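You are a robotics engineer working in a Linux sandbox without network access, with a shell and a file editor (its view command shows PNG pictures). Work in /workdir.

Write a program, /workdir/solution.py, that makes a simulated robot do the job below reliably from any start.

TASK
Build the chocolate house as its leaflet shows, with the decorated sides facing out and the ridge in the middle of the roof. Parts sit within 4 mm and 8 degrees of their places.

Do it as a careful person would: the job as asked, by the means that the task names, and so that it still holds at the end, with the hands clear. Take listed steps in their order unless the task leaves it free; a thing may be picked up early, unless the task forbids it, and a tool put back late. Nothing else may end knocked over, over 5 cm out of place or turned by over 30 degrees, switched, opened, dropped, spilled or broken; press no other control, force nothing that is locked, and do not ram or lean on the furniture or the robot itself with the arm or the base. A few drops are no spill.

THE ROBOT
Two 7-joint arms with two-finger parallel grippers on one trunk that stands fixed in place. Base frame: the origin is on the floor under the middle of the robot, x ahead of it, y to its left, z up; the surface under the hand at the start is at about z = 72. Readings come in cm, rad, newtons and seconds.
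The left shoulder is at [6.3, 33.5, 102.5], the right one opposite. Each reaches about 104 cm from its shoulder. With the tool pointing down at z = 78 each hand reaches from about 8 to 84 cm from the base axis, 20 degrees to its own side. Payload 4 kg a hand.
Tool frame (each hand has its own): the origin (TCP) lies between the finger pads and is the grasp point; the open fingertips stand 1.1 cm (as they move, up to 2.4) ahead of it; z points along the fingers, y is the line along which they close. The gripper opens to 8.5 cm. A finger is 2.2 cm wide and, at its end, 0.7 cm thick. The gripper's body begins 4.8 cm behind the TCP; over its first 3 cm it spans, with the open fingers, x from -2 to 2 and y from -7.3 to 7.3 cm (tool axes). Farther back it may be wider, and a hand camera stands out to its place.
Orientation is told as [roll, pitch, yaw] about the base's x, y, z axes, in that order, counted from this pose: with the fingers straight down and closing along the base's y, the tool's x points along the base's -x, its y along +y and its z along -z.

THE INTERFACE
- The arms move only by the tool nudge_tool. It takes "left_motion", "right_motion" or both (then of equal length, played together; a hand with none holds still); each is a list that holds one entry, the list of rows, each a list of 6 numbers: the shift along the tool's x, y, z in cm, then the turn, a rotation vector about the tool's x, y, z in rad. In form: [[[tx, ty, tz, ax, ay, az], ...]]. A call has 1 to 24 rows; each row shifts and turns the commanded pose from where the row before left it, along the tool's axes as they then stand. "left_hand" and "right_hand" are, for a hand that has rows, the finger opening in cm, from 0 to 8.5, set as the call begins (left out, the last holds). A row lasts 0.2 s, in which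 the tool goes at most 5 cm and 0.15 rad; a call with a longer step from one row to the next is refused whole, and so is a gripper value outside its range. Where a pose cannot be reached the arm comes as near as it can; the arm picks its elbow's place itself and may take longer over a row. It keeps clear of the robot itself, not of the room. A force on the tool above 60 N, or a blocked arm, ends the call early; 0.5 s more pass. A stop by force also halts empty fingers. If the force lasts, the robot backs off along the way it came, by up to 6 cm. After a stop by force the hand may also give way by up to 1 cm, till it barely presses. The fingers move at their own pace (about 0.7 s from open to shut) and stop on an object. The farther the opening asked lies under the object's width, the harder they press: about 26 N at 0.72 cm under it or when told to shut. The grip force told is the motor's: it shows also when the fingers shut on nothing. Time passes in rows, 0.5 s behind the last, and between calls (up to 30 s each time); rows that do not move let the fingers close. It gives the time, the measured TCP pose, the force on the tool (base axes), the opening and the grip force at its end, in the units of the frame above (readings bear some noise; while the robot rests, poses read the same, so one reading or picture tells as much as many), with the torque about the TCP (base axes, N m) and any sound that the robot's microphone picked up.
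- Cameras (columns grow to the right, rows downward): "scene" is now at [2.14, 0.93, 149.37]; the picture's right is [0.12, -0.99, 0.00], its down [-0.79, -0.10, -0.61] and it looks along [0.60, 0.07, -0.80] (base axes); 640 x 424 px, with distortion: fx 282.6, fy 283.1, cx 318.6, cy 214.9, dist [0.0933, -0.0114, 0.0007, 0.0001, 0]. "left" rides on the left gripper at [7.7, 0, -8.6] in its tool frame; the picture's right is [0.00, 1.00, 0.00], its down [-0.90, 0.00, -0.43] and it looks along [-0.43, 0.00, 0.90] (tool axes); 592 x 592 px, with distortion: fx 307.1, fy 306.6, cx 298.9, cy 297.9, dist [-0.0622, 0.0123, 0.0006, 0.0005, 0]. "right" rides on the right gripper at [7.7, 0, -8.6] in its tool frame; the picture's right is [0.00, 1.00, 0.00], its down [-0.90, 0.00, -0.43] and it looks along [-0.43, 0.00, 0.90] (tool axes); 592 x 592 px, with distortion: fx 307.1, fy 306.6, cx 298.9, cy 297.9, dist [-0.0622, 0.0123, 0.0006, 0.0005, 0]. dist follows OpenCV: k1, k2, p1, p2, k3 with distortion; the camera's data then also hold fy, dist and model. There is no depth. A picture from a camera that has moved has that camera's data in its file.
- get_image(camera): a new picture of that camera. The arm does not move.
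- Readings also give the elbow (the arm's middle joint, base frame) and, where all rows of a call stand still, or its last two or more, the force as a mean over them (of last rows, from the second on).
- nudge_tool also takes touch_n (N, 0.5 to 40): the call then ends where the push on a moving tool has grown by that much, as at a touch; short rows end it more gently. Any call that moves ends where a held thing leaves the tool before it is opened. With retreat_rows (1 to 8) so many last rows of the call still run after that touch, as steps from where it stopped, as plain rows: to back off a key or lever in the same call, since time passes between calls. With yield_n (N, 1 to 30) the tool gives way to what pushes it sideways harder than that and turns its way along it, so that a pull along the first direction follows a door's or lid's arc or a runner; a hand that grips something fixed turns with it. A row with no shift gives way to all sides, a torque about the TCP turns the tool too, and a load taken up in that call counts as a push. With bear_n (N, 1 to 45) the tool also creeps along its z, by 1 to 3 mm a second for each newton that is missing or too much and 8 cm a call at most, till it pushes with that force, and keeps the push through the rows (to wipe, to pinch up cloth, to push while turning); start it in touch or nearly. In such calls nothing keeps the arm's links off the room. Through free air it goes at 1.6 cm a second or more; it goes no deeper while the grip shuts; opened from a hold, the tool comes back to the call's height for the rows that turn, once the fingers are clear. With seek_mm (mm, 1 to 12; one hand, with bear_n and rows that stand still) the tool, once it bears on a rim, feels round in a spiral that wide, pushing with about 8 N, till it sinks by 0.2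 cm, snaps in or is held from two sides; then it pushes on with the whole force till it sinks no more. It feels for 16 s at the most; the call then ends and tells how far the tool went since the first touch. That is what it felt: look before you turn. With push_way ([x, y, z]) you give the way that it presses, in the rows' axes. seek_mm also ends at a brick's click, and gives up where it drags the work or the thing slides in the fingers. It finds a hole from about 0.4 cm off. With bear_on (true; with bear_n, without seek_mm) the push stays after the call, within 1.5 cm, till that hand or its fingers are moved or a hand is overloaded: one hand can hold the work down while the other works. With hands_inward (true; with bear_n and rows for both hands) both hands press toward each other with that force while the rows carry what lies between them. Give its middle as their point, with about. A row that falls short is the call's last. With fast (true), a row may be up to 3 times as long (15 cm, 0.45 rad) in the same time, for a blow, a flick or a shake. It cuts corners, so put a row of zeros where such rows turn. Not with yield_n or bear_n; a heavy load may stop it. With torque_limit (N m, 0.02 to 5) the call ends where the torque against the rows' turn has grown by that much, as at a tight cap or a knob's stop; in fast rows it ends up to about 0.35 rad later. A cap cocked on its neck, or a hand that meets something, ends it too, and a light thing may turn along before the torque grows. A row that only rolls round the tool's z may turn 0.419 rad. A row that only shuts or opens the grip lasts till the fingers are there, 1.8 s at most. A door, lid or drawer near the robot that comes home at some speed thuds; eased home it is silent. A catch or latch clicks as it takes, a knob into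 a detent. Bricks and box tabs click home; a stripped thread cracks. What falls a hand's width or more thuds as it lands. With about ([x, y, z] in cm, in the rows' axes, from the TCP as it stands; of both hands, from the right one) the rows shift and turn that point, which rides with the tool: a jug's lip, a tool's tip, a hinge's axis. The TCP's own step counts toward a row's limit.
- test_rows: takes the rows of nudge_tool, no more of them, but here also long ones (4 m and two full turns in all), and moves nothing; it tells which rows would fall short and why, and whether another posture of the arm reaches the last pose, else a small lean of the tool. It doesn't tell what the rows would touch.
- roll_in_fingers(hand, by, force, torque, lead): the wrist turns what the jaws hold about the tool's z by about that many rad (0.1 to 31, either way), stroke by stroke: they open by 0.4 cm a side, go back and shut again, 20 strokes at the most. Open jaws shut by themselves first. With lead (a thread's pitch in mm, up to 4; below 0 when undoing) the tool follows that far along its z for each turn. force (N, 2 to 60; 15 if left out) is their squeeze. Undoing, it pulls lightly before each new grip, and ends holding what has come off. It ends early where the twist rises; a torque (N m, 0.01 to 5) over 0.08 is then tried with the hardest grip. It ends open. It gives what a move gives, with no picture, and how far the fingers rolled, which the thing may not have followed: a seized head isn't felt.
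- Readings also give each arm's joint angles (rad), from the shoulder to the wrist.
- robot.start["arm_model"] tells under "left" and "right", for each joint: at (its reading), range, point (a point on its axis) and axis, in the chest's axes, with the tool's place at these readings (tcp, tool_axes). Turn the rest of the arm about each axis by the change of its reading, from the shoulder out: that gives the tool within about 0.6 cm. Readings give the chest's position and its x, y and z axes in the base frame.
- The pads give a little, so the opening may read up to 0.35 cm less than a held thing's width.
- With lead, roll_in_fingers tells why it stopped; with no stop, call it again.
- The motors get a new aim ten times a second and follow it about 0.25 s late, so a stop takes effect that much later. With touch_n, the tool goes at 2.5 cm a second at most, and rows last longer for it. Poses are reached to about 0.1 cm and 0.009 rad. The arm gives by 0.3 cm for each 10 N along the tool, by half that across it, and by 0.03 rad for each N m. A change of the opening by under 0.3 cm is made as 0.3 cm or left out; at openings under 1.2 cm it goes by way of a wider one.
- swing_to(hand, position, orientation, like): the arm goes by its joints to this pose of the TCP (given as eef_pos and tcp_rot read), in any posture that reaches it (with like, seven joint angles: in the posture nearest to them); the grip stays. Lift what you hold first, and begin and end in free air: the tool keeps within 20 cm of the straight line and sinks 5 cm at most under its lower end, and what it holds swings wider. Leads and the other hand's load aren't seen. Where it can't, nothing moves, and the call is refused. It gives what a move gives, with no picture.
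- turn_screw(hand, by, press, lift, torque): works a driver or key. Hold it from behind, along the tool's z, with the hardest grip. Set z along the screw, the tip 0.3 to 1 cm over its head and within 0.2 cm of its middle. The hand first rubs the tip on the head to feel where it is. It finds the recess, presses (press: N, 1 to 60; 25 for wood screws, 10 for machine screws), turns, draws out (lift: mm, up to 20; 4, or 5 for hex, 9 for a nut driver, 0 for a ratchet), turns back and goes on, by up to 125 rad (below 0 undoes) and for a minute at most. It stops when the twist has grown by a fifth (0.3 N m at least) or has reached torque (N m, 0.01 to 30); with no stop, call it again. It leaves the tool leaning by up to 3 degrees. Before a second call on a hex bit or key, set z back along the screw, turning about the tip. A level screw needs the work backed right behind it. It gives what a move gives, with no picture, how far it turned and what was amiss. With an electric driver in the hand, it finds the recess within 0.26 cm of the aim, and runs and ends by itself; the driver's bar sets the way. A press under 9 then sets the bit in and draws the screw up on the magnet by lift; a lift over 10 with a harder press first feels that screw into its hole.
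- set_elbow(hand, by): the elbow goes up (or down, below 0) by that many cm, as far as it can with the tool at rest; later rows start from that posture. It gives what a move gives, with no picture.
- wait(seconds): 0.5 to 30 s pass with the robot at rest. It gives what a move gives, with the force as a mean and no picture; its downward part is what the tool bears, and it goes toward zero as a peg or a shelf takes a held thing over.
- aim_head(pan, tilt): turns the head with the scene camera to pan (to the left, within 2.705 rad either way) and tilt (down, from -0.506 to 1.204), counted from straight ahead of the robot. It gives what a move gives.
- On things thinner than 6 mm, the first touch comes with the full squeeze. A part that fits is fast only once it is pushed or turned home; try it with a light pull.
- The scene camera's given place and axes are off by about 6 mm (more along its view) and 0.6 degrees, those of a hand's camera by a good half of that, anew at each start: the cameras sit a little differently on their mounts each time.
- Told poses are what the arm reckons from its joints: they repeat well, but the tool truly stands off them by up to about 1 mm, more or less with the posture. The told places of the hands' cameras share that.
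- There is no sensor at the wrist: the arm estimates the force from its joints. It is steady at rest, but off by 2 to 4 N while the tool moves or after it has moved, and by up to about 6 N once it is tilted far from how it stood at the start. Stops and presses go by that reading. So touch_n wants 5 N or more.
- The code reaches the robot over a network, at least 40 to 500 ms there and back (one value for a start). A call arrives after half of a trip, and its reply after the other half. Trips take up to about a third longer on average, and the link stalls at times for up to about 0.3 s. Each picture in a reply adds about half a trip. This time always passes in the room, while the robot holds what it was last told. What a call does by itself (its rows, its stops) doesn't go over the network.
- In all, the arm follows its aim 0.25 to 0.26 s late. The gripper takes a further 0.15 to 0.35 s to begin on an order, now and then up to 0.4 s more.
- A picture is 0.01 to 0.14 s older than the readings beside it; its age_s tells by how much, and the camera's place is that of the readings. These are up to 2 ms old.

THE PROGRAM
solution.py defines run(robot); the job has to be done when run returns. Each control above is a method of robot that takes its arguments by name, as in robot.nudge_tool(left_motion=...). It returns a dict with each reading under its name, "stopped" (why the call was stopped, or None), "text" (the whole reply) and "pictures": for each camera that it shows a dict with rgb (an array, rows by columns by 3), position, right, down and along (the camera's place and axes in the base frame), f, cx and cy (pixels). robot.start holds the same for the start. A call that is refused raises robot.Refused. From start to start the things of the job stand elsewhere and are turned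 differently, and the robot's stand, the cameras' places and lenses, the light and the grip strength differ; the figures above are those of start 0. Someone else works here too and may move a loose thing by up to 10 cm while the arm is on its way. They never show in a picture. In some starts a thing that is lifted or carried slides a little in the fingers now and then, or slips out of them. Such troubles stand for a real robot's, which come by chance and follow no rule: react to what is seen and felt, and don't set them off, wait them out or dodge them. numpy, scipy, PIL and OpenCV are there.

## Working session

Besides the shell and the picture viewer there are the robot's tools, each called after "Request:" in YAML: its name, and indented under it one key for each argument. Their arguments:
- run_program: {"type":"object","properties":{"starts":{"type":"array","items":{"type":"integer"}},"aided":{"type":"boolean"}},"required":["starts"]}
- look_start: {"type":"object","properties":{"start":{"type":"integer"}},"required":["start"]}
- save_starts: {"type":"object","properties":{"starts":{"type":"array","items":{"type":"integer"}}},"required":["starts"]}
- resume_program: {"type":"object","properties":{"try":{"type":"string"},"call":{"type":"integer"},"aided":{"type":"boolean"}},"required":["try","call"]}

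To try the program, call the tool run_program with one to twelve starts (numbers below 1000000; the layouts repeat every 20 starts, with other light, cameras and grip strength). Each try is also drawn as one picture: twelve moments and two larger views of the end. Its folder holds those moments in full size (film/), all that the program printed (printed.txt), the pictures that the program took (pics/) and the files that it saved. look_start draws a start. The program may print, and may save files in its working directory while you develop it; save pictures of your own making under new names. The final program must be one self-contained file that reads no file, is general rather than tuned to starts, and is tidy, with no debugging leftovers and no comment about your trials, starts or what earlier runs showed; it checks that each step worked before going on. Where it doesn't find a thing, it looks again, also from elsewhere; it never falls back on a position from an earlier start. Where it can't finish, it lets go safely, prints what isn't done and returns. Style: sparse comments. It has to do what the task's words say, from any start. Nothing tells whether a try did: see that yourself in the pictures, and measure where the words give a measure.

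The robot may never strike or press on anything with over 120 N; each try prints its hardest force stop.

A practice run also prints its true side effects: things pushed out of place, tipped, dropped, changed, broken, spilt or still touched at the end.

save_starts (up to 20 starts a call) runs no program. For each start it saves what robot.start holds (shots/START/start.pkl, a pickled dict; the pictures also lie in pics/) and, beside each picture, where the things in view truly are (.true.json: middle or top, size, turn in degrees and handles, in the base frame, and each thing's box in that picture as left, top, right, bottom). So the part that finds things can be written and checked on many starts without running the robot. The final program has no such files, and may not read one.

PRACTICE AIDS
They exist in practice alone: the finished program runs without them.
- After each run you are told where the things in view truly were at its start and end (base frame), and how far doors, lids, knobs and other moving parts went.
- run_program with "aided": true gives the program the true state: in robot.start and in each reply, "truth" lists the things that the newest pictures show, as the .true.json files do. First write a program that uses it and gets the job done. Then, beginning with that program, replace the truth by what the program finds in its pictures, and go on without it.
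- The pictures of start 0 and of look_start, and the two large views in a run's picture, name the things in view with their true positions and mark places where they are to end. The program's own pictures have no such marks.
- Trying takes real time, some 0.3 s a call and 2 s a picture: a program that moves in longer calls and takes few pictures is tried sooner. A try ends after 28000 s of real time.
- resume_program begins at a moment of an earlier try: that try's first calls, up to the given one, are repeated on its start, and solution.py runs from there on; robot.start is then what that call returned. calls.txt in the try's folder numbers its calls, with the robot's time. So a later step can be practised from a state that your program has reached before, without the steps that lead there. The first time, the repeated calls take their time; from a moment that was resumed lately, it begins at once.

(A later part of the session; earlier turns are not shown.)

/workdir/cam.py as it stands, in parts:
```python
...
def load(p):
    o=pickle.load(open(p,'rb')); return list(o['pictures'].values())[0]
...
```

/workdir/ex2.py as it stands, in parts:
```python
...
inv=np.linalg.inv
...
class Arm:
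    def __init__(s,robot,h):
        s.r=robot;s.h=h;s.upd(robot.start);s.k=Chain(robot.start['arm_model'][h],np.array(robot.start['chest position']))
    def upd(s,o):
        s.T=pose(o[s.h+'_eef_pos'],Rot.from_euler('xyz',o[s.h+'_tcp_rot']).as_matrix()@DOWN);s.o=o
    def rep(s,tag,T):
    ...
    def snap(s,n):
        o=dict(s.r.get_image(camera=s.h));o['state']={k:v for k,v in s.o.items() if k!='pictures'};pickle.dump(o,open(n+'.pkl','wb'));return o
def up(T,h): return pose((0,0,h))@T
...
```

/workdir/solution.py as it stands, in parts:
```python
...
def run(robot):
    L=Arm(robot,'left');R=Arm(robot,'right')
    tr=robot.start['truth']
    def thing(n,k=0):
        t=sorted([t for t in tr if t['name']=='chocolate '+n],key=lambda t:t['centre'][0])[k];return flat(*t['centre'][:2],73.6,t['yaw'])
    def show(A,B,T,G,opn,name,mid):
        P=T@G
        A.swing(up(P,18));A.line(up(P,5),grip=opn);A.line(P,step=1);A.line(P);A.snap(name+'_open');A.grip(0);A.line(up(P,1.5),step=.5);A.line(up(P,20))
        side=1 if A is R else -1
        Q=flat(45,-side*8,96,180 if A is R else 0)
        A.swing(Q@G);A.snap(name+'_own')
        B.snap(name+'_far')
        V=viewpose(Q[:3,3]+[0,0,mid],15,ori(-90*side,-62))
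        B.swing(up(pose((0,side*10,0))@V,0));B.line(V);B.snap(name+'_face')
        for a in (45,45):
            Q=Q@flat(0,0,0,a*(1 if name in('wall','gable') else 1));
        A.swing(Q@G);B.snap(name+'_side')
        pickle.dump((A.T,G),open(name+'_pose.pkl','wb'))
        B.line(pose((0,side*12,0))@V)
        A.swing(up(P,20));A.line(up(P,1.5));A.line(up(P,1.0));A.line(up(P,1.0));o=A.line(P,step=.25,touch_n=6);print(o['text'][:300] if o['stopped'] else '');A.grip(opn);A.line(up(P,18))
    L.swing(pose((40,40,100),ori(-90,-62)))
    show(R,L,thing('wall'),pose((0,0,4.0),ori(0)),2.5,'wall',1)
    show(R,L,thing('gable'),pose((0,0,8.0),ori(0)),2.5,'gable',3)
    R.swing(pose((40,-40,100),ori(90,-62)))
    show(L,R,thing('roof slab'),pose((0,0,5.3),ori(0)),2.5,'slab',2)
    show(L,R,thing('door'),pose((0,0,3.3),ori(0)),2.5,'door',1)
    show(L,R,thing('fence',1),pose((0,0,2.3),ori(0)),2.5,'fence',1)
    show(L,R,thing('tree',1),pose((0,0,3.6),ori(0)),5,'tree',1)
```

View /workdir/v/a.png

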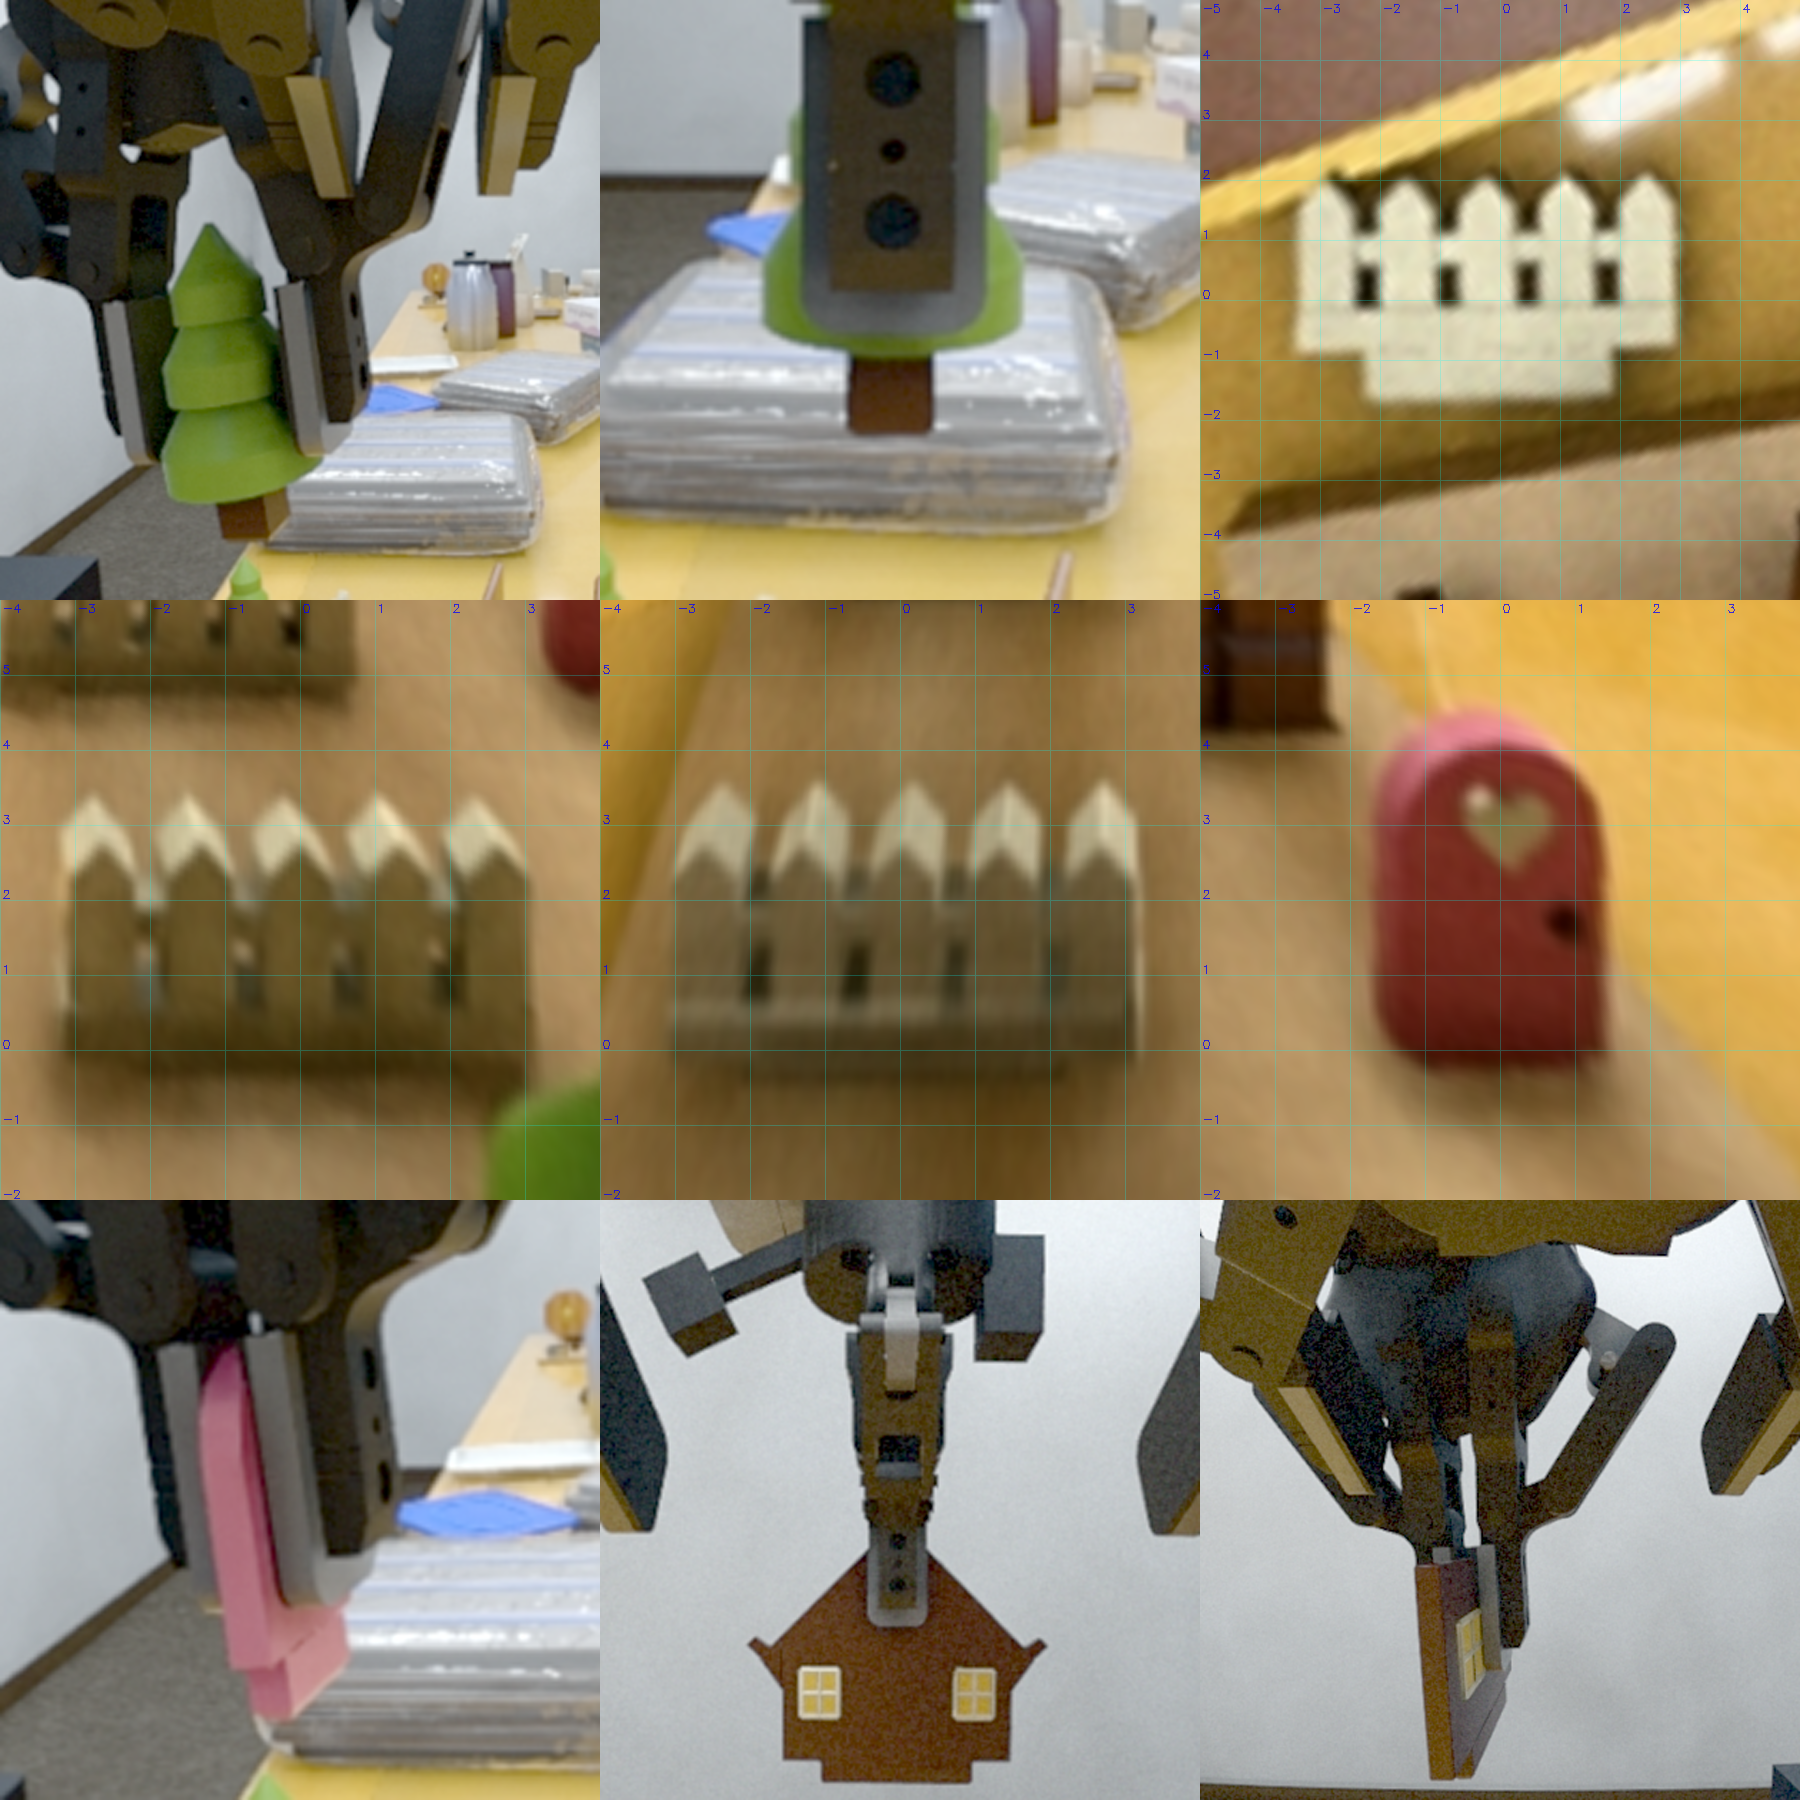

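```bash
mkdir -p /workdir/src; cd /workdir; cat > src/a_geom.py <<'EOF'
"""Builds the chocolate house: finds the parts by fitting their models to the camera pictures,
plans a grip and a way for each, and sets it into its place. Lengths are in cm."""
from functools import lru_cache
from itertools import combinations, product

import cv2
import numpy as np
from numpy.linalg import inv, norm
from scipy.ndimage import gaussian_filter1d, map_coordinates
from scipy.spatial import ConvexHull
from scipy.spatial.transform import Rotation as Rot

TABLE_Z = 72.0
BOARD = 1.6
TAB = 0.8
DOWN = np.diag([-1.0, 1.0, -1.0])


class Trouble(Exception):
    """A step did not work."""


# ---------------------------------------------------------------- poses

def shift(x=0.0, y=0.0, z=0.0):
    T = np.eye(4)
    T[:3, 3] = x, y, z
    return T


def frame(R, p=(0, 0, 0)):
    T = shift(*p)
    T[:3, :3] = R
    return T


def turn(axis, degrees):
    return frame(Rot.from_euler(axis, degrees, degrees=True).as_matrix())


def spot(x, y, yaw=0.0, z=0.0):
    return shift(x, y, z) @ turn("z", yaw)


def twist(v):
    return frame(cv2.Rodrigues(np.array(v[3:], float))[0], v[:3])


def untwist(T):
    return np.r_[T[:3, 3], Rot.from_matrix(T[:3, :3]).as_rotvec()]


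def apply(T, P):
    return np.asarray(P, float) @ T[:3, :3].T + T[:3, 3]


def apart(A, B):
    """Distance and angle (degrees) between two poses."""
    v = untwist(inv(A) @ B)
    return norm(v[:3]), np.degrees(norm(v[3:]))


def unit(V):
    return V / (norm(V, axis=-1, keepdims=True) + 1e-12)


def raised(T, height):
    return shift(z=height) @ T


# ---------------------------------------------------------------- models

TABLE, DARK, MILK, BASE, SLOT, GOLD, WOOD, CREAM, GREEN, PINK, WINDOW, PAPER, ROBOT, UNKNOWN = range(14)


class Shape:
    """A union of convex solids, each given as (material, corner points)."""

    def __init__(self, solids, spacing=0.4):
        planes, points, tangents = [], [], []
        for _, V in solids:
            V = np.asarray(V, float)
            hull = ConvexHull(V)
            faces = hull.equations[np.unique(hull.equations.round(4) + 0.0, axis=0, return_index=True)[1]]
            planes.append(faces)
            V = V[hull.vertices]
            on = abs(V @ faces[:, :3].T + faces[:, 3]) < 1e-4
            for i, j in zip(*np.nonzero(np.triu(on.astype(int) @ on.T >= 2, 1))):
                length = norm(V[j] - V[i])
                if length > 0.25:
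                    n = max(1, round(length / spacing))
                    points.append(V[i] + ((np.arange(n) + 0.5) / n)[:, None] * (V[j] - V[i]))
                    tangents.append(np.tile((V[j] - V[i]) / length, (n, 1)))
        self.solids = solids
        self.materials = np.array([m for m, _ in solids])
        self.planes = np.vstack(planes)
        self.owner = np.repeat(np.arange(len(planes)), [len(p) for p in planes])
        self.starts = np.searchsorted(self.owner, np.arange(len(planes)))
        self.points, self.tangents = np.vstack(points), np.vstack(tangents)
        self.corners = np.vstack([V for _, V in solids])
        self.skin = np.vstack([self.corners, self.points[::2]])
        self.low, self.high = self.corners.min(0), self.corners.max(0)
        self.centre = (self.low + self.high) / 2
        self.radius = norm(self.corners - self.centre, axis=1).max()

    def cast(self, origin, rays):
        """Depth, material and normal where each ray first meets the shape."""
        along = rays @ self.planes[:, :3].T
        along[along == 0] = 1e-12
        t = -(self.planes[:, :3] @ origin + self.planes[:, 3]) / along
        entering = np.where(along < 0, t, -np.inf)
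        enter = np.maximum.reduceat(entering, self.starts, axis=1)
        leave = np.minimum.reduceat(np.where(along > 0, t, np.inf), self.starts, axis=1)
        enter[(enter > leave) | (enter < 0.5)] = np.inf
        solid = enter.argmin(1)
        face = np.where(self.owner == solid[:, None], entering, -np.inf).argmax(1)
        return enter.min(1), self.materials[solid], self.planes[face, :3]

    def distance(self, P, limit):
        """A lower bound of the least distance of the points from the shape, up to limit."""
        P = P[((P > self.low - limit) & (P < self.high + limit)).all(1)]
        if not len(P):
            return limit
        out = P @ self.planes[:, :3].T + self.planes[:, 3]
        return min(limit, np.maximum.reduceat(out, self.starts, axis=1).min())


def box(material, xs, ys, zs):
    return material, list(product(xs, ys, zs))


def sheet(material, outline, ys=(-0.3, 0.3)):
    return material, [(x, y, z) for x, z in outline for y in ys]


def mirrored(outline):
    return outline + [(-x, z) for x, z in outline]


def lathe(material, profile, sides=16, x=0.0, y=0.0, squash=1.0):
    angles = np.arange(sides) * 2 * np.pi / sides
    return material, [(x + r * np.cos(a), y + squash * r * np.sin(a), z) for r, z in profile for a in angles]


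def slot(x, y, length, width=0.7):
    return box(SLOT, (x - length / 2, x + length / 2), (y - width / 2, y + width / 2), (-0.01, 0.003))


def tab(material, length):
    return box(material, (-length / 2, length / 2), (-0.3, 0.3), (-TAB, 0))


def windows(x, half, zs):
    return [box(WINDOW, (s * x - half, s * x + half), (-0.33, -0.29), zs) for s in (-1, 1)]


# A board's origin is the middle of its top. A part's origin is the middle of the line on which it
# stands; its decorated side faces -y.
HOUSE_Y, APEX, EAVE, SLAB_LENGTH = 2.0, 9.6, 4.95, 6.9
SHAPES = {
    "base": Shape(
        [box(BASE, (-10.5, 10.5), (-8.5, 8.5), (-1.4, 0)), box(GOLD, (-11.3, 11.3), (-9.3, 9.3), (-BOARD, -1.4)),
         slot(0, 6.8, 6.2), slot(0, -2.8, 6.2), slot(0, -3.95, 2.1)]
        + [s for k in (-1, 1) for s in (slot(k * 4.3, 2, 0.7, 5.6), slot(k * 8.4, -2.7, 1.3, 1.3),
                                        slot(k * 5.3, -7.1, 4.1))]
        + [lathe(CREAM, [(0.8, 0), (0.8, 0.06)], 12, x, y, 0.69) for x, y in ((0.3, -5.1), (-0.3, -6.35), (0.3, -7.55))]),
    "wall holder": Shape([box(WOOD, (-6.5, 6.5), (-13, 13), (-BOARD, 0)), slot(0, 10.5, 6.2), slot(0, 3.5, 6.2),
                          slot(0, -3.5, 5.6), slot(0, -10.5, 5.6)]),
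    "roof holder": Shape([box(WOOD, (-7.5, 7.5), (-14, 14), (-BOARD, 0)), slot(0, 11, 12.1), slot(0, 4.5, 12.1),
                          slot(4.8, -1.4, 2.1), slot(-3.2, -1.4, 4.1), slot(-3.2, -6.6, 4.1),
                          slot(5.2, -8.5, 1.3, 1.3), slot(-2.5, -12.2, 1.3, 1.3)]),
    "wall": Shape([sheet(DARK, mirrored([(4.3, 0), (4.3, 4.9)])), tab(DARK, 5.5)] + windows(2.1, 1.2, (1.35, 3.45))),
    "gable": Shape(
        [sheet(DARK, mirrored([(4.6, 0), (4.6, 5.0)]) + [(0, APEX)]), tab(DARK, 6.1),
         sheet(PINK, mirrored([(0.85, 7.2), (0.5, 7.6)]) + [(0, 6.0)], (-0.33, -0.29))]
        + [sheet(DARK, [(k * x, z) for x, z in outline]) for k in (-1, 1) for outline in (
            [(4.6, 2.9), (5.45, 4.15), (4.6, 5.0)], [(5.45, 4.15), (5.92, 4.62), (5.42, 5.12), (EAVE, APEX - EAVE)])]
        + windows(3.05, 0.82, (1.65, 3.7))),
    "door": Shape([sheet(PINK, mirrored([(1.4, 0)] + [(1.4 * np.cos(a), 2.9 + 1.4 * np.sin(a))
                                                      for a in np.radians([0, 20, 40, 60, 80])])), tab(PINK, 2.0),
                   sheet(CREAM, mirrored([(0.55, 3.35), (0.35, 3.65)]) + [(0, 2.6)], (-0.33, -0.29))]),
    "roof slab": Shape([box(MILK, (-6, 6), (-0.3, 0.3), (-TAB, SLAB_LENGTH - TAB))]
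                       + [(MILK, [(k * x, y, z) for x, y in ((3.7, 0.3), (4.3, 0.3), (3.95, 0.8), (3.7, 0.8))
                                  for z in (0.3, 4.3)]) for k in (-1, 1)]),
    "ridge": Shape([sheet(CREAM, [(0, 1.7), (0, 2.2), (k * 1.95, 0.25), (k * 1.7, 0)], (-6, 6)) for k in (-1, 1)]
                   + [sheet(DARK, mirrored([(0.95, 1.3), (0.95, 4.05)]), (-0.95, 0.95)),
                      box(CREAM, (-1.1, 1.1), (-1.1, 1.1), (4.05, 4.4))]),
    "tree": Shape([box(DARK, (-0.6, 0.6), (-0.6, 0.6), (-TAB, 0.3)),
                   lathe(GREEN, [(1.81, 0.2), (1.81, 0.9), (1.05, 2.3)]),
                   lathe(GREEN, [(1.42, 2.3), (1.42, 3.1), (0.8, 4.3)]),
                   lathe(GREEN, [(1.05, 4.3), (1.05, 5.0), (0.05, 6.5)])]),
    "fence": Shape([sheet(CREAM, mirrored([(3.1, 0), (3.1, 0.7)])), tab(CREAM, 4.0),
                    box(CREAM, (-2.6, 2.6), (-0.2, 0.2), (1.5, 1.95))]
                   + [sheet(CREAM, [(x + u, z) for u, z in mirrored([(0.45, 0.7), (0.45, 2.4)]) + [(0, 3.0)]], (-0.25, 0.25))
                      for x in (-2.64, -1.32, 0, 1.32, 2.64)]),
    "leaflet": Shape([(PAPER, [(x, y, z) for x in (-21, 21) for y, z in ((-9.65, 0), (-0.1, 26.5), (9.65, 0))])], 1.0),
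}
STOCK = {
    "wall holder": [("wall", 0, -10.5), ("wall", 0, -3.5), ("gable", 0, 3.5), ("gable", 0, 10.5)],
    "roof holder": [("roof slab", 0, 4.5), ("roof slab", 0, 11), ("door", 4.8, -1.4), ("fence", -3.2, -1.4),
                    ("fence", -3.2, -6.6), ("tree", 5.2, -8.5), ("tree", -2.5, -12.2)],
}


def slab_on_roof(slope=45.0):
    """A slab with its lower edge in the hooks of the gables, for the roof's side that faces -y."""
    steeper = np.radians(slope - 45)
    slide = 0.6 * np.sin(steeper) / np.sqrt(2)
    return shift(0, slide - EAVE, APEX - EAVE + slide) @ turn("x", slope - 90) @ shift(0, -0.3, TAB)


# The steps of the leaflet, with the places of the parts on the base.
STEPS = [
    ("wall", [spot(4.3, HOUSE_Y, 90), spot(-4.3, HOUSE_Y, -90)]),
    ("gable", [spot(0, 6.8, 180), spot(0, -2.8)]),
    ("door", [spot(0, -3.95)]),
    ("roof slab", [spot(0, HOUSE_Y, yaw) @ slab_on_roof() for yaw in (90, -90)]),
    ("ridge", [spot(0, HOUSE_Y, 0, APEX + 0.6 * np.sqrt(2) - 1.7)]),
    ("tree", [spot(8.4, -2.7), spot(-8.4, -2.7)]),
    ("fence", [spot(5.3, -7.1), spot(-5.3, -7.1)]),
]


def fingertip(opening):
    """How far the fingertips stand ahead of the TCP."""
    return np.sqrt(5.715 ** 2 - (opening / 2 - 0.49) ** 2) - 3.2


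@lru_cache(maxsize=None)
def gripper(opening, pads=True):
    y, z = opening / 2, fingertip(opening)
    elbow = (6.0 + 0.08 * opening, -5.4 - 0.26 * opening)
    links = [(1.1, [(y, z), (y + 0.7, z), (y, z - 3.75), (y + 0.7, z - 3.75)])] * pads + [
        (0.75, [(y + 0.7, z - 0.6), (y + 1.3, z - 0.7), (y + 0.7, z - 3.9), (y + 1.5, z - 3.9)]),
        (1.6, [(y + 0.1, z - 3.95), (y + 1.9, z - 3.95), (y + 3.2, z - 5.0), (y + 2.6, z - 6.0), (y + 0.1, z - 5.3)]),
        (1.95, [(y + 0.1, z - 5.0), (y + 1.5, z - 5.0), (0.6, -7.7), (2.0, -8.3)]),
        (1.9, [(y + 2.0, z - 5.6), (y + 3.2, z - 5.0), (elbow[0] + 0.6, elbow[1]), (elbow[0], elbow[1] - 1.0),
               (elbow[0] - 0.8, elbow[1])]),
        (0.6, [(3.0, -8.0), (3.0, -9.5), (elbow[0], elbow[1] - 0.8), (elbow[0] - 1.2, elbow[1] + 1.0)])]
    solids = [(ROBOT, [(x, k * v, w) for x in (-half, half) for v, w in outline]) for half, outline in links for k in (-1, 1)]
    solids += [lathe(ROBOT, [(2.2, -6.4), (3.9, -8.0), (3.9, -14.5)], 10, squash=1.1),
               box(ROBOT, (-6.3, -3.0), (-1.6, 1.6), (-11.5, -6.3)),
               sheet(ROBOT, [(6.2, -9.3), (9.2, -7.9), (10.7, -11.0), (7.6, -12.4), (3.7, -12.6)], (-1.6, 1.6)),
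               lathe(ROBOT, [(4.6, -14.5), (4.6, -35.0)], 8),
               box(ROBOT, (0, 8.0), (-5.0, 5.0), (-19.0, -14.0))]
    return Shape(solids, 0.6)


class Thing:
    """Something with a pose relative to what carries it."""

    def __init__(self, name, local, parent=None):
        self.name, self.local, self.parent = name, local, parent
        self.shape = SHAPES.get(name)

    @property
    def pose(self):
        return self.local if self.parent is None else self.parent.pose @ self.local

    def attach(self, parent):
        self.local = self.pose if parent is None else inv(parent.pose) @ self.pose
        self.parent = parent

    def rides_on(self, other):
        return self is other or (self.parent is not None and self.parent.rides_on(other))


def trace(bodies, origin, rays):
    """What each ray meets among the (shape, pose) bodies: index, depth, material, upward part of the normal."""
    depth = np.where(rays[:, 2] < -0.02, (TABLE_Z - origin[2]) / np.minimum(rays[:, 2], -0.02), 1e4)
    material = np.where(depth < 1e4, TABLE, UNKNOWN)
    index, upward = np.full(len(rays), -1), np.ones(len(rays))
    for k, (shape, T) in enumerate(bodies):
        to = apply(T, shape.centre) - origin
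        near = np.nonzero(to @ to - np.maximum(rays @ to, 0) ** 2 < shape.radius ** 2)[0]
        for i in np.array_split(near, len(near) // 4000 + 1) if len(near) else []:
            t, m, n = shape.cast(apply(inv(T), origin), rays[i] @ T[:3, :3])
            hit = t < depth[i]
            i = i[hit]
            depth[i], material[i], index[i], upward[i] = t[hit], m[hit], k, n[hit] @ T[2, :3]
    return index, depth, material, upward


def gap(a, A, b, B, limit=2.0):
    """The clearance between shape a at pose A and shape b at pose B, up to limit."""
    if norm(apply(A, a.centre) - apply(B, b.centre)) > a.radius + b.radius + limit:
        return limit
    T = inv(B) @ A
    return min(b.distance(apply(T, a.skin), limit), a.distance(apply(inv(T), b.skin), limit))

EOF
cat > src/b_vision.py <<'EOF'

# ---------------------------------------------------------------- seeing

# Colours of the materials where they face up, for a table of the first colour.
COLOURS = np.array([(200, 150, 60), (60, 35, 25), (105, 60, 30), (125, 75, 48), (38, 22, 12), (205, 165, 60),
                    (175, 140, 95), (205, 195, 160), (90, 115, 25), (190, 85, 90), (220, 180, 90),
                    (200, 198, 188), (20, 20, 20), (100, 100, 100)], float)


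def shaded(material, upward):
    return COLOURS[material] * (0.62 + 0.38 * np.clip(upward, -0.5, 1))[..., None]


class Picture:
    """A picture with its camera; mount and slack are the corrections of the camera's told pose."""

    def __init__(self, data, mount=None):
        self.rgb = np.asarray(data["rgb"], np.float32)
        self.focal = np.array([data["f"], data.get("fy", data["f"])])
        self.centre = np.array([data["cx"], data["cy"]])
        self.dist = np.array(data.get("dist", [0] * 5), float)
        axes = Rot.from_matrix(np.array([data["right"], data["down"], data["along"]]).T).as_matrix()
        self.told = frame(axes, data["position"])
        self.mount = mount or Thing("mount", np.eye(4))
        self.slack = Thing("slack", np.eye(4))

    @property
    def pose(self):
        return self.told @ self.mount.local @ self.slack.local

    def project(self, P):
        T = self.pose
        C = (P - T[:3, 3]) @ T[:3, :3]
        x, y = np.moveaxis(np.clip(C[..., :2] / np.maximum(C[..., 2:], 1e-3), -1.6, 1.6), -1, 0)
        k1, k2, p1, p2, k3 = self.dist
        r = x * x + y * y
        g = 1 + r * (k1 + r * (k2 + r * k3))
        return np.stack([x * g + 2 * p1 * x * y + p2 * (r + 2 * x * x),
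                         y * g + p1 * (r + 2 * y * y) + 2 * p2 * x * y], -1) * self.focal + self.centre

    def rays(self, pixels):
        xy = cv2.undistortPoints(((pixels - self.centre) / self.focal).reshape(-1, 1, 2), np.eye(3), self.dist)[:, 0]
        return unit(np.c_[xy, np.ones(len(xy))] @ self.pose[:3, :3].T)

    def shows(self, pixels, margin=3):
        return ((pixels > margin) & (pixels < np.array(self.rgb.shape[1::-1]) - 1 - margin)).all(-1)

    def sample(self, pixels):
        return cv2.remap(self.rgb, pixels.astype(np.float32), None, cv2.INTER_CUBIC, borderMode=cv2.BORDER_REPLICATE)


class Edges:
    """The points of the things' outlines that a picture should show, and how well each offset across them fits."""

    STEP = 0.25

    def __init__(self, picture, things, scene):
        self.picture, self.things = picture, things
        self.local = np.vstack([t.shape.points for t in things])
        self.which = np.repeat(np.arange(len(things)), [len(t.shape.points) for t in things])
        P = self.points()
        pixels = picture.project(P)
        along = picture.project(P + 0.01 * np.vstack([t.shape.tangents @ t.pose[:3, :3].T for t in things])) - pixels
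        eye = picture.pose[:3, 3]
        distance = norm(P - eye, axis=1)
        self.normal = unit(along)[:, ::-1] * (1, -1)
        keep = picture.shows(pixels, 5) & (norm(along, axis=1) * distance > 0.003 * picture.focal[0])
        keep[0] |= not keep.any()
        pixels, distance = pixels[keep], distance[keep]
        self.select(keep)
        probes = pixels + np.array([-1.0, 1.0, -5.0, 5.0])[:, None, None] * self.normal
        index, depth, material, upward = (a.reshape(4, -1) for a in trace(
            [(t.shape, t.pose) for t in scene], eye, picture.rays(probes)))
        own = np.array([scene.index(t) for t in things])[self.which]
        on_edge = ((index[:2] == own) & (abs(depth[:2] - distance) < 0.15 + 0.012 * distance)).any(0)
        colour = shaded(material, upward)
        contrast = colour[1] - colour[0]
        keep = (on_edge & (depth[:2].min(0) > distance - 0.3 - 0.02 * distance) & (material < ROBOT).all(0)
                & (material[0] != material[1]) & picture.shows(pixels, 5))
        self.select(keep)
        self.pixels, self.contrast = pixels[keep], unit(contrast[keep])

    def select(self, keep):
        self.local, self.which, self.normal = self.local[keep], self.which[keep], self.normal[keep]

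    def points(self):
        T = np.array([t.pose for t in self.things])[self.which]
        return np.einsum("nij,nj->ni", T[:, :3, :3], self.local) + T[:, :3, 3]

    def offsets(self):
        return ((self.picture.project(self.points()) - self.pixels) * self.normal).sum(1)

    def strength(self, reach):
        """The colour step per pixel at the offsets -reach..reach, counted as far as it goes the expected way."""
        if not len(self.pixels):
            return np.zeros((0, round(2 * reach / self.STEP) + 1))
        s = np.arange(-reach - 2, reach + 2.01, self.STEP)
        line = self.pixels[:, None] + s[:, None] * self.normal[:, None]
        side = self.normal[:, None, ::-1] * (1, -1)
        profile = sum(self.picture.sample(line + k * side) for k in (-1, 0, 1)) / 3
        step = gaussian_filter1d(profile, 0.6 / self.STEP, axis=1, order=1)[:, 8:-8] / self.STEP
        agree = (unit(step) * self.contrast[:, None]).sum(2)
        return norm(step, axis=2) * np.clip(0.6 + 0.6 * agree, 0.1, 1) / (0.5 + profile[:, 8:-8].mean(2) / 200)

    def measure(self, reach):
        """The offset of the best edge near each point, and its strength."""
        S = self.strength(reach)
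        peak = np.zeros_like(S)
        peak[:, 1:-1] = S[:, 1:-1] * (S[:, 1:-1] >= S[:, :-2]) * (S[:, 1:-1] > S[:, 2:])
        s = np.linspace(-reach, reach, S.shape[1])
        k = (peak / (1 + (1.5 * s / reach) ** 2)).argmax(1).clip(1, len(s) - 2)
        i = np.arange(len(k))
        a, b, c = S[i, k - 1], S[i, k], S[i, k + 1]
        return s[k] + self.STEP * np.clip((a - c) / (2 * (a - 2 * b + c) - 1e-9), -1, 1), peak[i, k]


def spread(xyz, degrees):
    return np.r_[np.broadcast_to(xyz, 3), np.radians(np.broadcast_to(degrees, 3))] + 1e-6


def fit(pictures, things, scene, free, search=None):
    """Moves the free nodes (node: spread of its pose) till the things' edges lie on those in the pictures.
    Returns, for each thing, the share of its edge points that were found, and their number."""
    nodes, start = list(free), [n.local for n in free]
    sigma = np.concatenate([free[n] for n in nodes])

    def set_to(x):
        for k, node in enumerate(nodes):
            node.local = start[k] @ twist((x * sigma)[6 * k:6 * k + 6])

    def linearise(x):
        set_to(x)
        edges = [Edges(p, things, scene) for p in pictures]
        J = np.zeros((sum(len(e.pixels) for e in edges), len(x)))
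        for k in np.nonzero(sigma > 2e-6)[0]:
            set_to(x + 0.01 * np.eye(len(x))[k])
            J[:, k] = np.concatenate([e.offsets() for e in edges]) / 0.01
        set_to(x)
        return edges, J

    x = np.zeros(len(sigma))
    if search:
        edges, J = linearise(x)
        x = coarse_search(edges, J, np.repeat([n in search for n in nodes], 6))
    for reach in (5, 3, 2, 2):
        edges, J = linearise(x)
        offset, strength = (np.concatenate(a) for a in zip(*[e.measure(reach) for e in edges]))
        trust = np.clip((strength - 2) / 10, 0, 1) / 0.6 ** 2
        step = np.zeros(len(x))
        for scale in (reach / 2, reach / 3, reach / 4, reach / 4, reach / 5):
            w = trust / (1 + ((offset - J @ step) / scale) ** 2) ** 2
            step = np.linalg.solve((J.T * w) @ J + np.eye(len(x)), (J.T * w) @ offset - x)
        x = x + step
    set_to(x)
    found = (abs(offset - J @ step) < 1.0) & (strength > 3)
    which = np.concatenate([e.which for e in edges])
    return {t: (found[which == k].sum(), (which == k).sum()) for k, t in enumerate(things)}


def coarse_search(edges, J, active):
    """The linearised pose change, within about three spreads, that puts most points on edges."""
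    if not len(J):
        return np.zeros(J.shape[1])
    reach = int(np.clip(3 * np.percentile(norm(J[:, active], axis=1), 90), 6, 60))
    S = np.vstack([e.strength(reach) for e in edges])
    pick = np.linspace(0, len(J) - 1, min(len(J), 400)).astype(int)
    S, J = (S / (S + 10))[pick], J[pick]
    rng = np.random.default_rng(0)
    tries, width, blur = np.zeros((1, J.shape[1])), 1.4, reach / 10
    for count in (4000, 1500, 1500, 1000, 1000, 600):
        field = gaussian_filter1d(S, max(blur, 0.7) / Edges.STEP, axis=1)
        field = np.pad(field - field.mean(1, keepdims=True), ((0, 0), (1, 1)))
        tries = np.vstack([tries, tries[rng.integers(len(tries), size=count)]
                           + rng.normal(size=(count, J.shape[1])) * width * active])
        k = np.rint((tries @ J.T + reach) / Edges.STEP + 1).astype(int).clip(0, field.shape[1] - 1)
        score = field[np.arange(len(J)), k].mean(1) - 0.001 * (tries ** 2).sum(1)
        tries = tries[np.argsort(-score)[:max(5, count // 100)]]
        width, blur = min(width * 0.55, 0.4), blur * 0.6
    return tries[0]

EOF
cat > dv.py <<'EOF'
import pickle, json, time, os
for f in sorted(os.listdir('/workdir/src')):
    if f[0] in 'abcdefg' and f.endswith('.py'): exec(compile(open('/workdir/src/'+f).read(),f,'exec'))
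np.set_printoptions(precision=2,suppress=True,linewidth=180)
def loadp(p,mount=None):
    o=pickle.load(open(p,'rb')); pic=Picture(list(o['pictures'].values())[0],mount); pic.o=o; pic.cam=list(o['pictures'])[0]; return pic
def save(n,im): cv2.imwrite(n,np.ascontiguousarray(np.clip(im,0,255).astype(np.uint8)[:,:,::-1]))
def tile(ims,n):
    h=max(i.shape[0] for i in ims);w=max(i.shape[1] for i in ims)
    ims=[np.pad(i,((0,h-i.shape[0]),(0,w-i.shape[1]),(0,0))) for i in ims];ims+=[ims[0]*0]*(-len(ims)%n)
    return np.vstack([np.hstack(ims[i:i+n]) for i in range(0,len(ims),n)])
def overlay(pic,scene,z=2,crop=None,g=.6,dots=None):
    H,W=pic.rgb.shape[:2];x0,y0,x1,y1=crop or (0,0,W,H)
    U,V=np.meshgrid(x0+(np.arange(int((x1-x0)*z))+.5)/z-.5,y0+(np.arange(int((y1-y0)*z))+.5)/z-.5);px=np.stack([U,V],-1)
    im=(np.clip(pic.sample(px),0,255)/255)**g*255
    if scene:
        idx,d,m,up=trace([(t.shape,t.pose) for t in scene],pic.pose[:3,3],pic.rays(px))
        L=(idx*100+m).reshape(U.shape);e=np.zeros(U.shape,bool);e[:-1]|=L[1:]!=L[:-1];e[:,:-1]|=L[:,1:]!=L[:,:-1]
        im[e]=im[e]*.3+np.array([0,255,255])*.7
    im=np.ascontiguousarray(im)
    if dots is not None:
        off,st=dots.measure(2)
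        for p,o,s in zip(dots.pixels,off,st):
            cv2.circle(im,(int((p[0]-x0+.5)*z),int((p[1]-y0+.5)*z)),1,(0,255,0) if abs(o)<1 and s>3 else (255,0,0),-1)
    return im
def around(pic,P,r):
    c=pic.project(np.array(P,float));return (int(c[0]-r),int(c[1]-r),int(c[0]+r),int(c[1]+r))
def world(truth):
    S=[]
    for t in truth:
        n=t['name'].replace('chocolate ','').replace('house ','')
        if n in('base','wall holder','roof holder','ridge','leaflet'):
            h=Thing(n,spot(*t['centre'][:2],t['yaw'],72 if n in('ridge','leaflet') else 73.6));S.append(h)
            S+=[Thing(k,spot(x,y),h) for k,x,y in STOCK.get(n,[])]
    return S
def alltruth(i):
    th={}
    for c in ['scene','left','right']:
        for t in json.load(open(f'/workdir/shots/{i}/pics/000_{c}.true.json'))['things']: th[(t['name'],tuple(t['centre']))]=t
    return list(th.values())
def handthing(st,h,w=None):
    g=Thing('hand',frame(Rot.from_euler('xyz',st[h+'_tcp_rot']).as_matrix()@DOWN,st[h+'_eef_pos']));g.shape=gripper(round(min(8.5,st[h+'_width']),1));return g
EOF
cat > t1.py <<'EOF'
from dv import *
S=world(alltruth(0));N={t.name:t for t in S}
mR=Thing('m',np.eye(4));mL=Thing('m',np.eye(4))
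R=[loadp(f'runs/003_start0/{n}.pkl',mR) for n in 'b0 b2 b3 b4 b5 r0 r1 w0 w1'.split()]
L=[loadp(f'runs/003_start0/{n}.pkl',mL) for n in 's0 s1 s3 s4'.split()]
ims=[]
for p in R+L:
    g=handthing(p.o['state'],p.cam);t=time.time()
    for n in (['base','ridge','wall holder'] if p in R else ['roof holder']):
        o=N[n];T0=o.local
        r=fit([p],[t for t in S if t.rides_on(o)],S+[g],{o:spread((.5,.5,.3),(.5,.5,1.5))},[o])
        print(n,untwist(inv(T0)@o.local)*[1,1,1,57,57,57],[(t.name[:4],int(a),int(b)) for t,(a,b) in r.items()])
    print(time.time()-t)
    if p in (R[5],R[8],L[1],L[3]): ims.append(overlay(p,S+[g],1.5))
    for t,u in zip(S,world(alltruth(0))): t.local=u.local
save('v/a.png',tile(ims,2))
EOF
python3 t1.py
```

```text
base [-0.26 -0.35 -0.14 -2.22 -0.24  0.5 ] [('base', 745, 878)]
ridge [-0.42  0.35  0.02  0.02 -0.   -0.27] [('ridg', 49, 52)]
wall holder [-0.04 -0.47 -0.16 -0.11  0.54  0.42] [('wall', 196, 231), ('wall', 23, 23), ('wall', 52, 57), ('gabl', 115, 151), ('gabl', 123, 185)]
0.37988734245300293
base [-0.33  0.27 -0.24 -0.91 -1.01  0.4 ] [('base', 752, 894)]
ridge [ 0.22  0.22 -0.16 -0.21 -0.04 -0.51] [('ridg', 100, 120)]
wall holder [-0.22  0.19  0.18  0.11 -0.11  0.03] [('wall', 171, 189), ('wall', 50, 86), ('wall', 32, 45), ('gabl', 0, 0), ('gabl', 43, 69)]
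0.3617701530456543
base [ 0.13  0.22 -0.34  0.15 -0.38  0.46] [('base', 655, 816)]
ridge [ 0.23 -0.25 -0.02 -0.3  -0.09 -0.53] [('ridg', 124, 143)]
wall holder [ 0.25  0.25  0.17 -0.33 -0.05 -0.02] [('wall', 122, 123), ('wall', 51, 58), ('wall', 31, 35), ('gabl', 6, 8), ('gabl', 0, 0)]
0.2735311985015869
base [ 0.21  0.15 -0.2   0.7  -1.21  0.59] [('base', 695, 882)]
ridge [ 0.43 -0.5   0.4  -0.3  -0.47 -0.52] [('ridg', 168, 181)]
wall holder [ 0.33  0.25  0.2  -0.37  0.12  0.1 ] [('wall', 79, 79), ('wall', 22, 27), ('wall', 13, 17), ('gabl', 8, 10), ('gabl', 0, 0)]
0.2622201442718506
base [ 0.25 -0.21 -0.33 -0.38 -0.26  0.51] [('base', 675, 685)]
ridge [-0.15 -0.44  0.31 -0.74 -0.33  0.21] [('ridg', 118, 136)]
wall holder [-0.  0.  0.  0.  0. -0.] [('wall', 0, 0), ('wall', 0, 0), ('wall', 0, 0), ('gabl', 0, 0), ('gabl', 0, 0)]
0.2133805751800537
base [-0.2   0.6  -0.18  0.24  0.06  0.65] [('base', 331, 352)]
ridge [ 0.29  0.2  -0.12  0.2  -0.47 -0.39] [('ridg', 111, 118)]
wall holder [-0.24  0.3   0.16  0.52 -0.1   0.64] [('wall', 113, 116), ('wall', 13, 15), ('wall', 143, 167), ('gabl', 13, 19), ('gabl', 0, 0)]
0.23997282981872559
base [-0.35  0.19 -0.41 -0.23  0.39  0.59] [('base', 644, 652)]
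ridge [-0.39  0.39 -0.23  0.54  0.69 -0.15] [('ridg', 106, 124)]
wall holder [-0.35 -0.61 -0.07 -0.68  0.2   0.31] [('wall', 150, 159), ('wall', 131, 154), ('wall', 123, 149), ('gabl', 43, 73), ('gabl', 0, 0)]
0.3531625270843506
base [-0.31  0.04 -0.69 -0.04 -0.42  0.53] [('base', 594, 595)]
ridge [ 0.16 -0.27 -0.31 -0.35 -0.14  0.35] [('ridg', 115, 128)]
wall holder [ 0.2   0.32  0.05 -0.28 -0.43  0.31] [('wall', 257, 258), ('wall', 80, 86), ('wall', 81, 84), ('gabl', 91, 110), ('gabl', 69, 84)]
0.3544504642486572
base [-0.31  0.07 -0.61  0.26 -0.35  0.53] [('base', 541, 544)]
ridge [ 0.19 -0.36 -0.27 -0.38 -0.19  0.11] [('ridg', 129, 150)]
wall holder [ 0.22  0.31 -0.   -0.21 -0.39  0.33] [('wall', 222, 235), ('wall', 78, 86), ('wall', 78, 84), ('gabl', 84, 110), ('gabl', 45, 45)]
0.3614017963409424
roof holder [ 0.08  0.25  0.09  0.05 -0.55  0.14] [('roof', 318, 330), ('roof', 24, 71), ('roof', 28, 42), ('door', 32, 33), ('fenc', 54, 78), ('fenc', 73, 96), ('tree', 59, 80), ('tree', 62, 86)]
0.28292155265808105
roof holder [ 0.08  0.24  0.08  0.03 -0.44  0.18] [('roof', 263, 309), ('roof', 34, 68), ('roof', 26, 72), ('door', 18, 19), ('fenc', 52, 67), ('fenc', 76, 101), ('tree', 54, 85), ('tree', 67, 86)]
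0.26895713806152344
roof holder [ 0.24  0.15  0.04 -0.06 -0.22  0.2 ] [('roof', 206, 227), ('roof', 21, 30), ('roof', 1, 6), ('door', 10, 14), ('fenc', 30, 35), ('fenc', 40, 72), ('tree', 35, 56), ('tree', 32, 68)]
0.20982122421264648
roof holder [ 0.13 -0.28 -0.07 -0.45 -0.22  0.18] [('roof', 259, 289), ('roof', 17, 33), ('roof', 42, 55), ('door', 48, 58), ('fenc', 70, 88), ('fenc', 54, 74), ('tree', 43, 62), ('tree', 45, 66)]
0.25655126571655273
```

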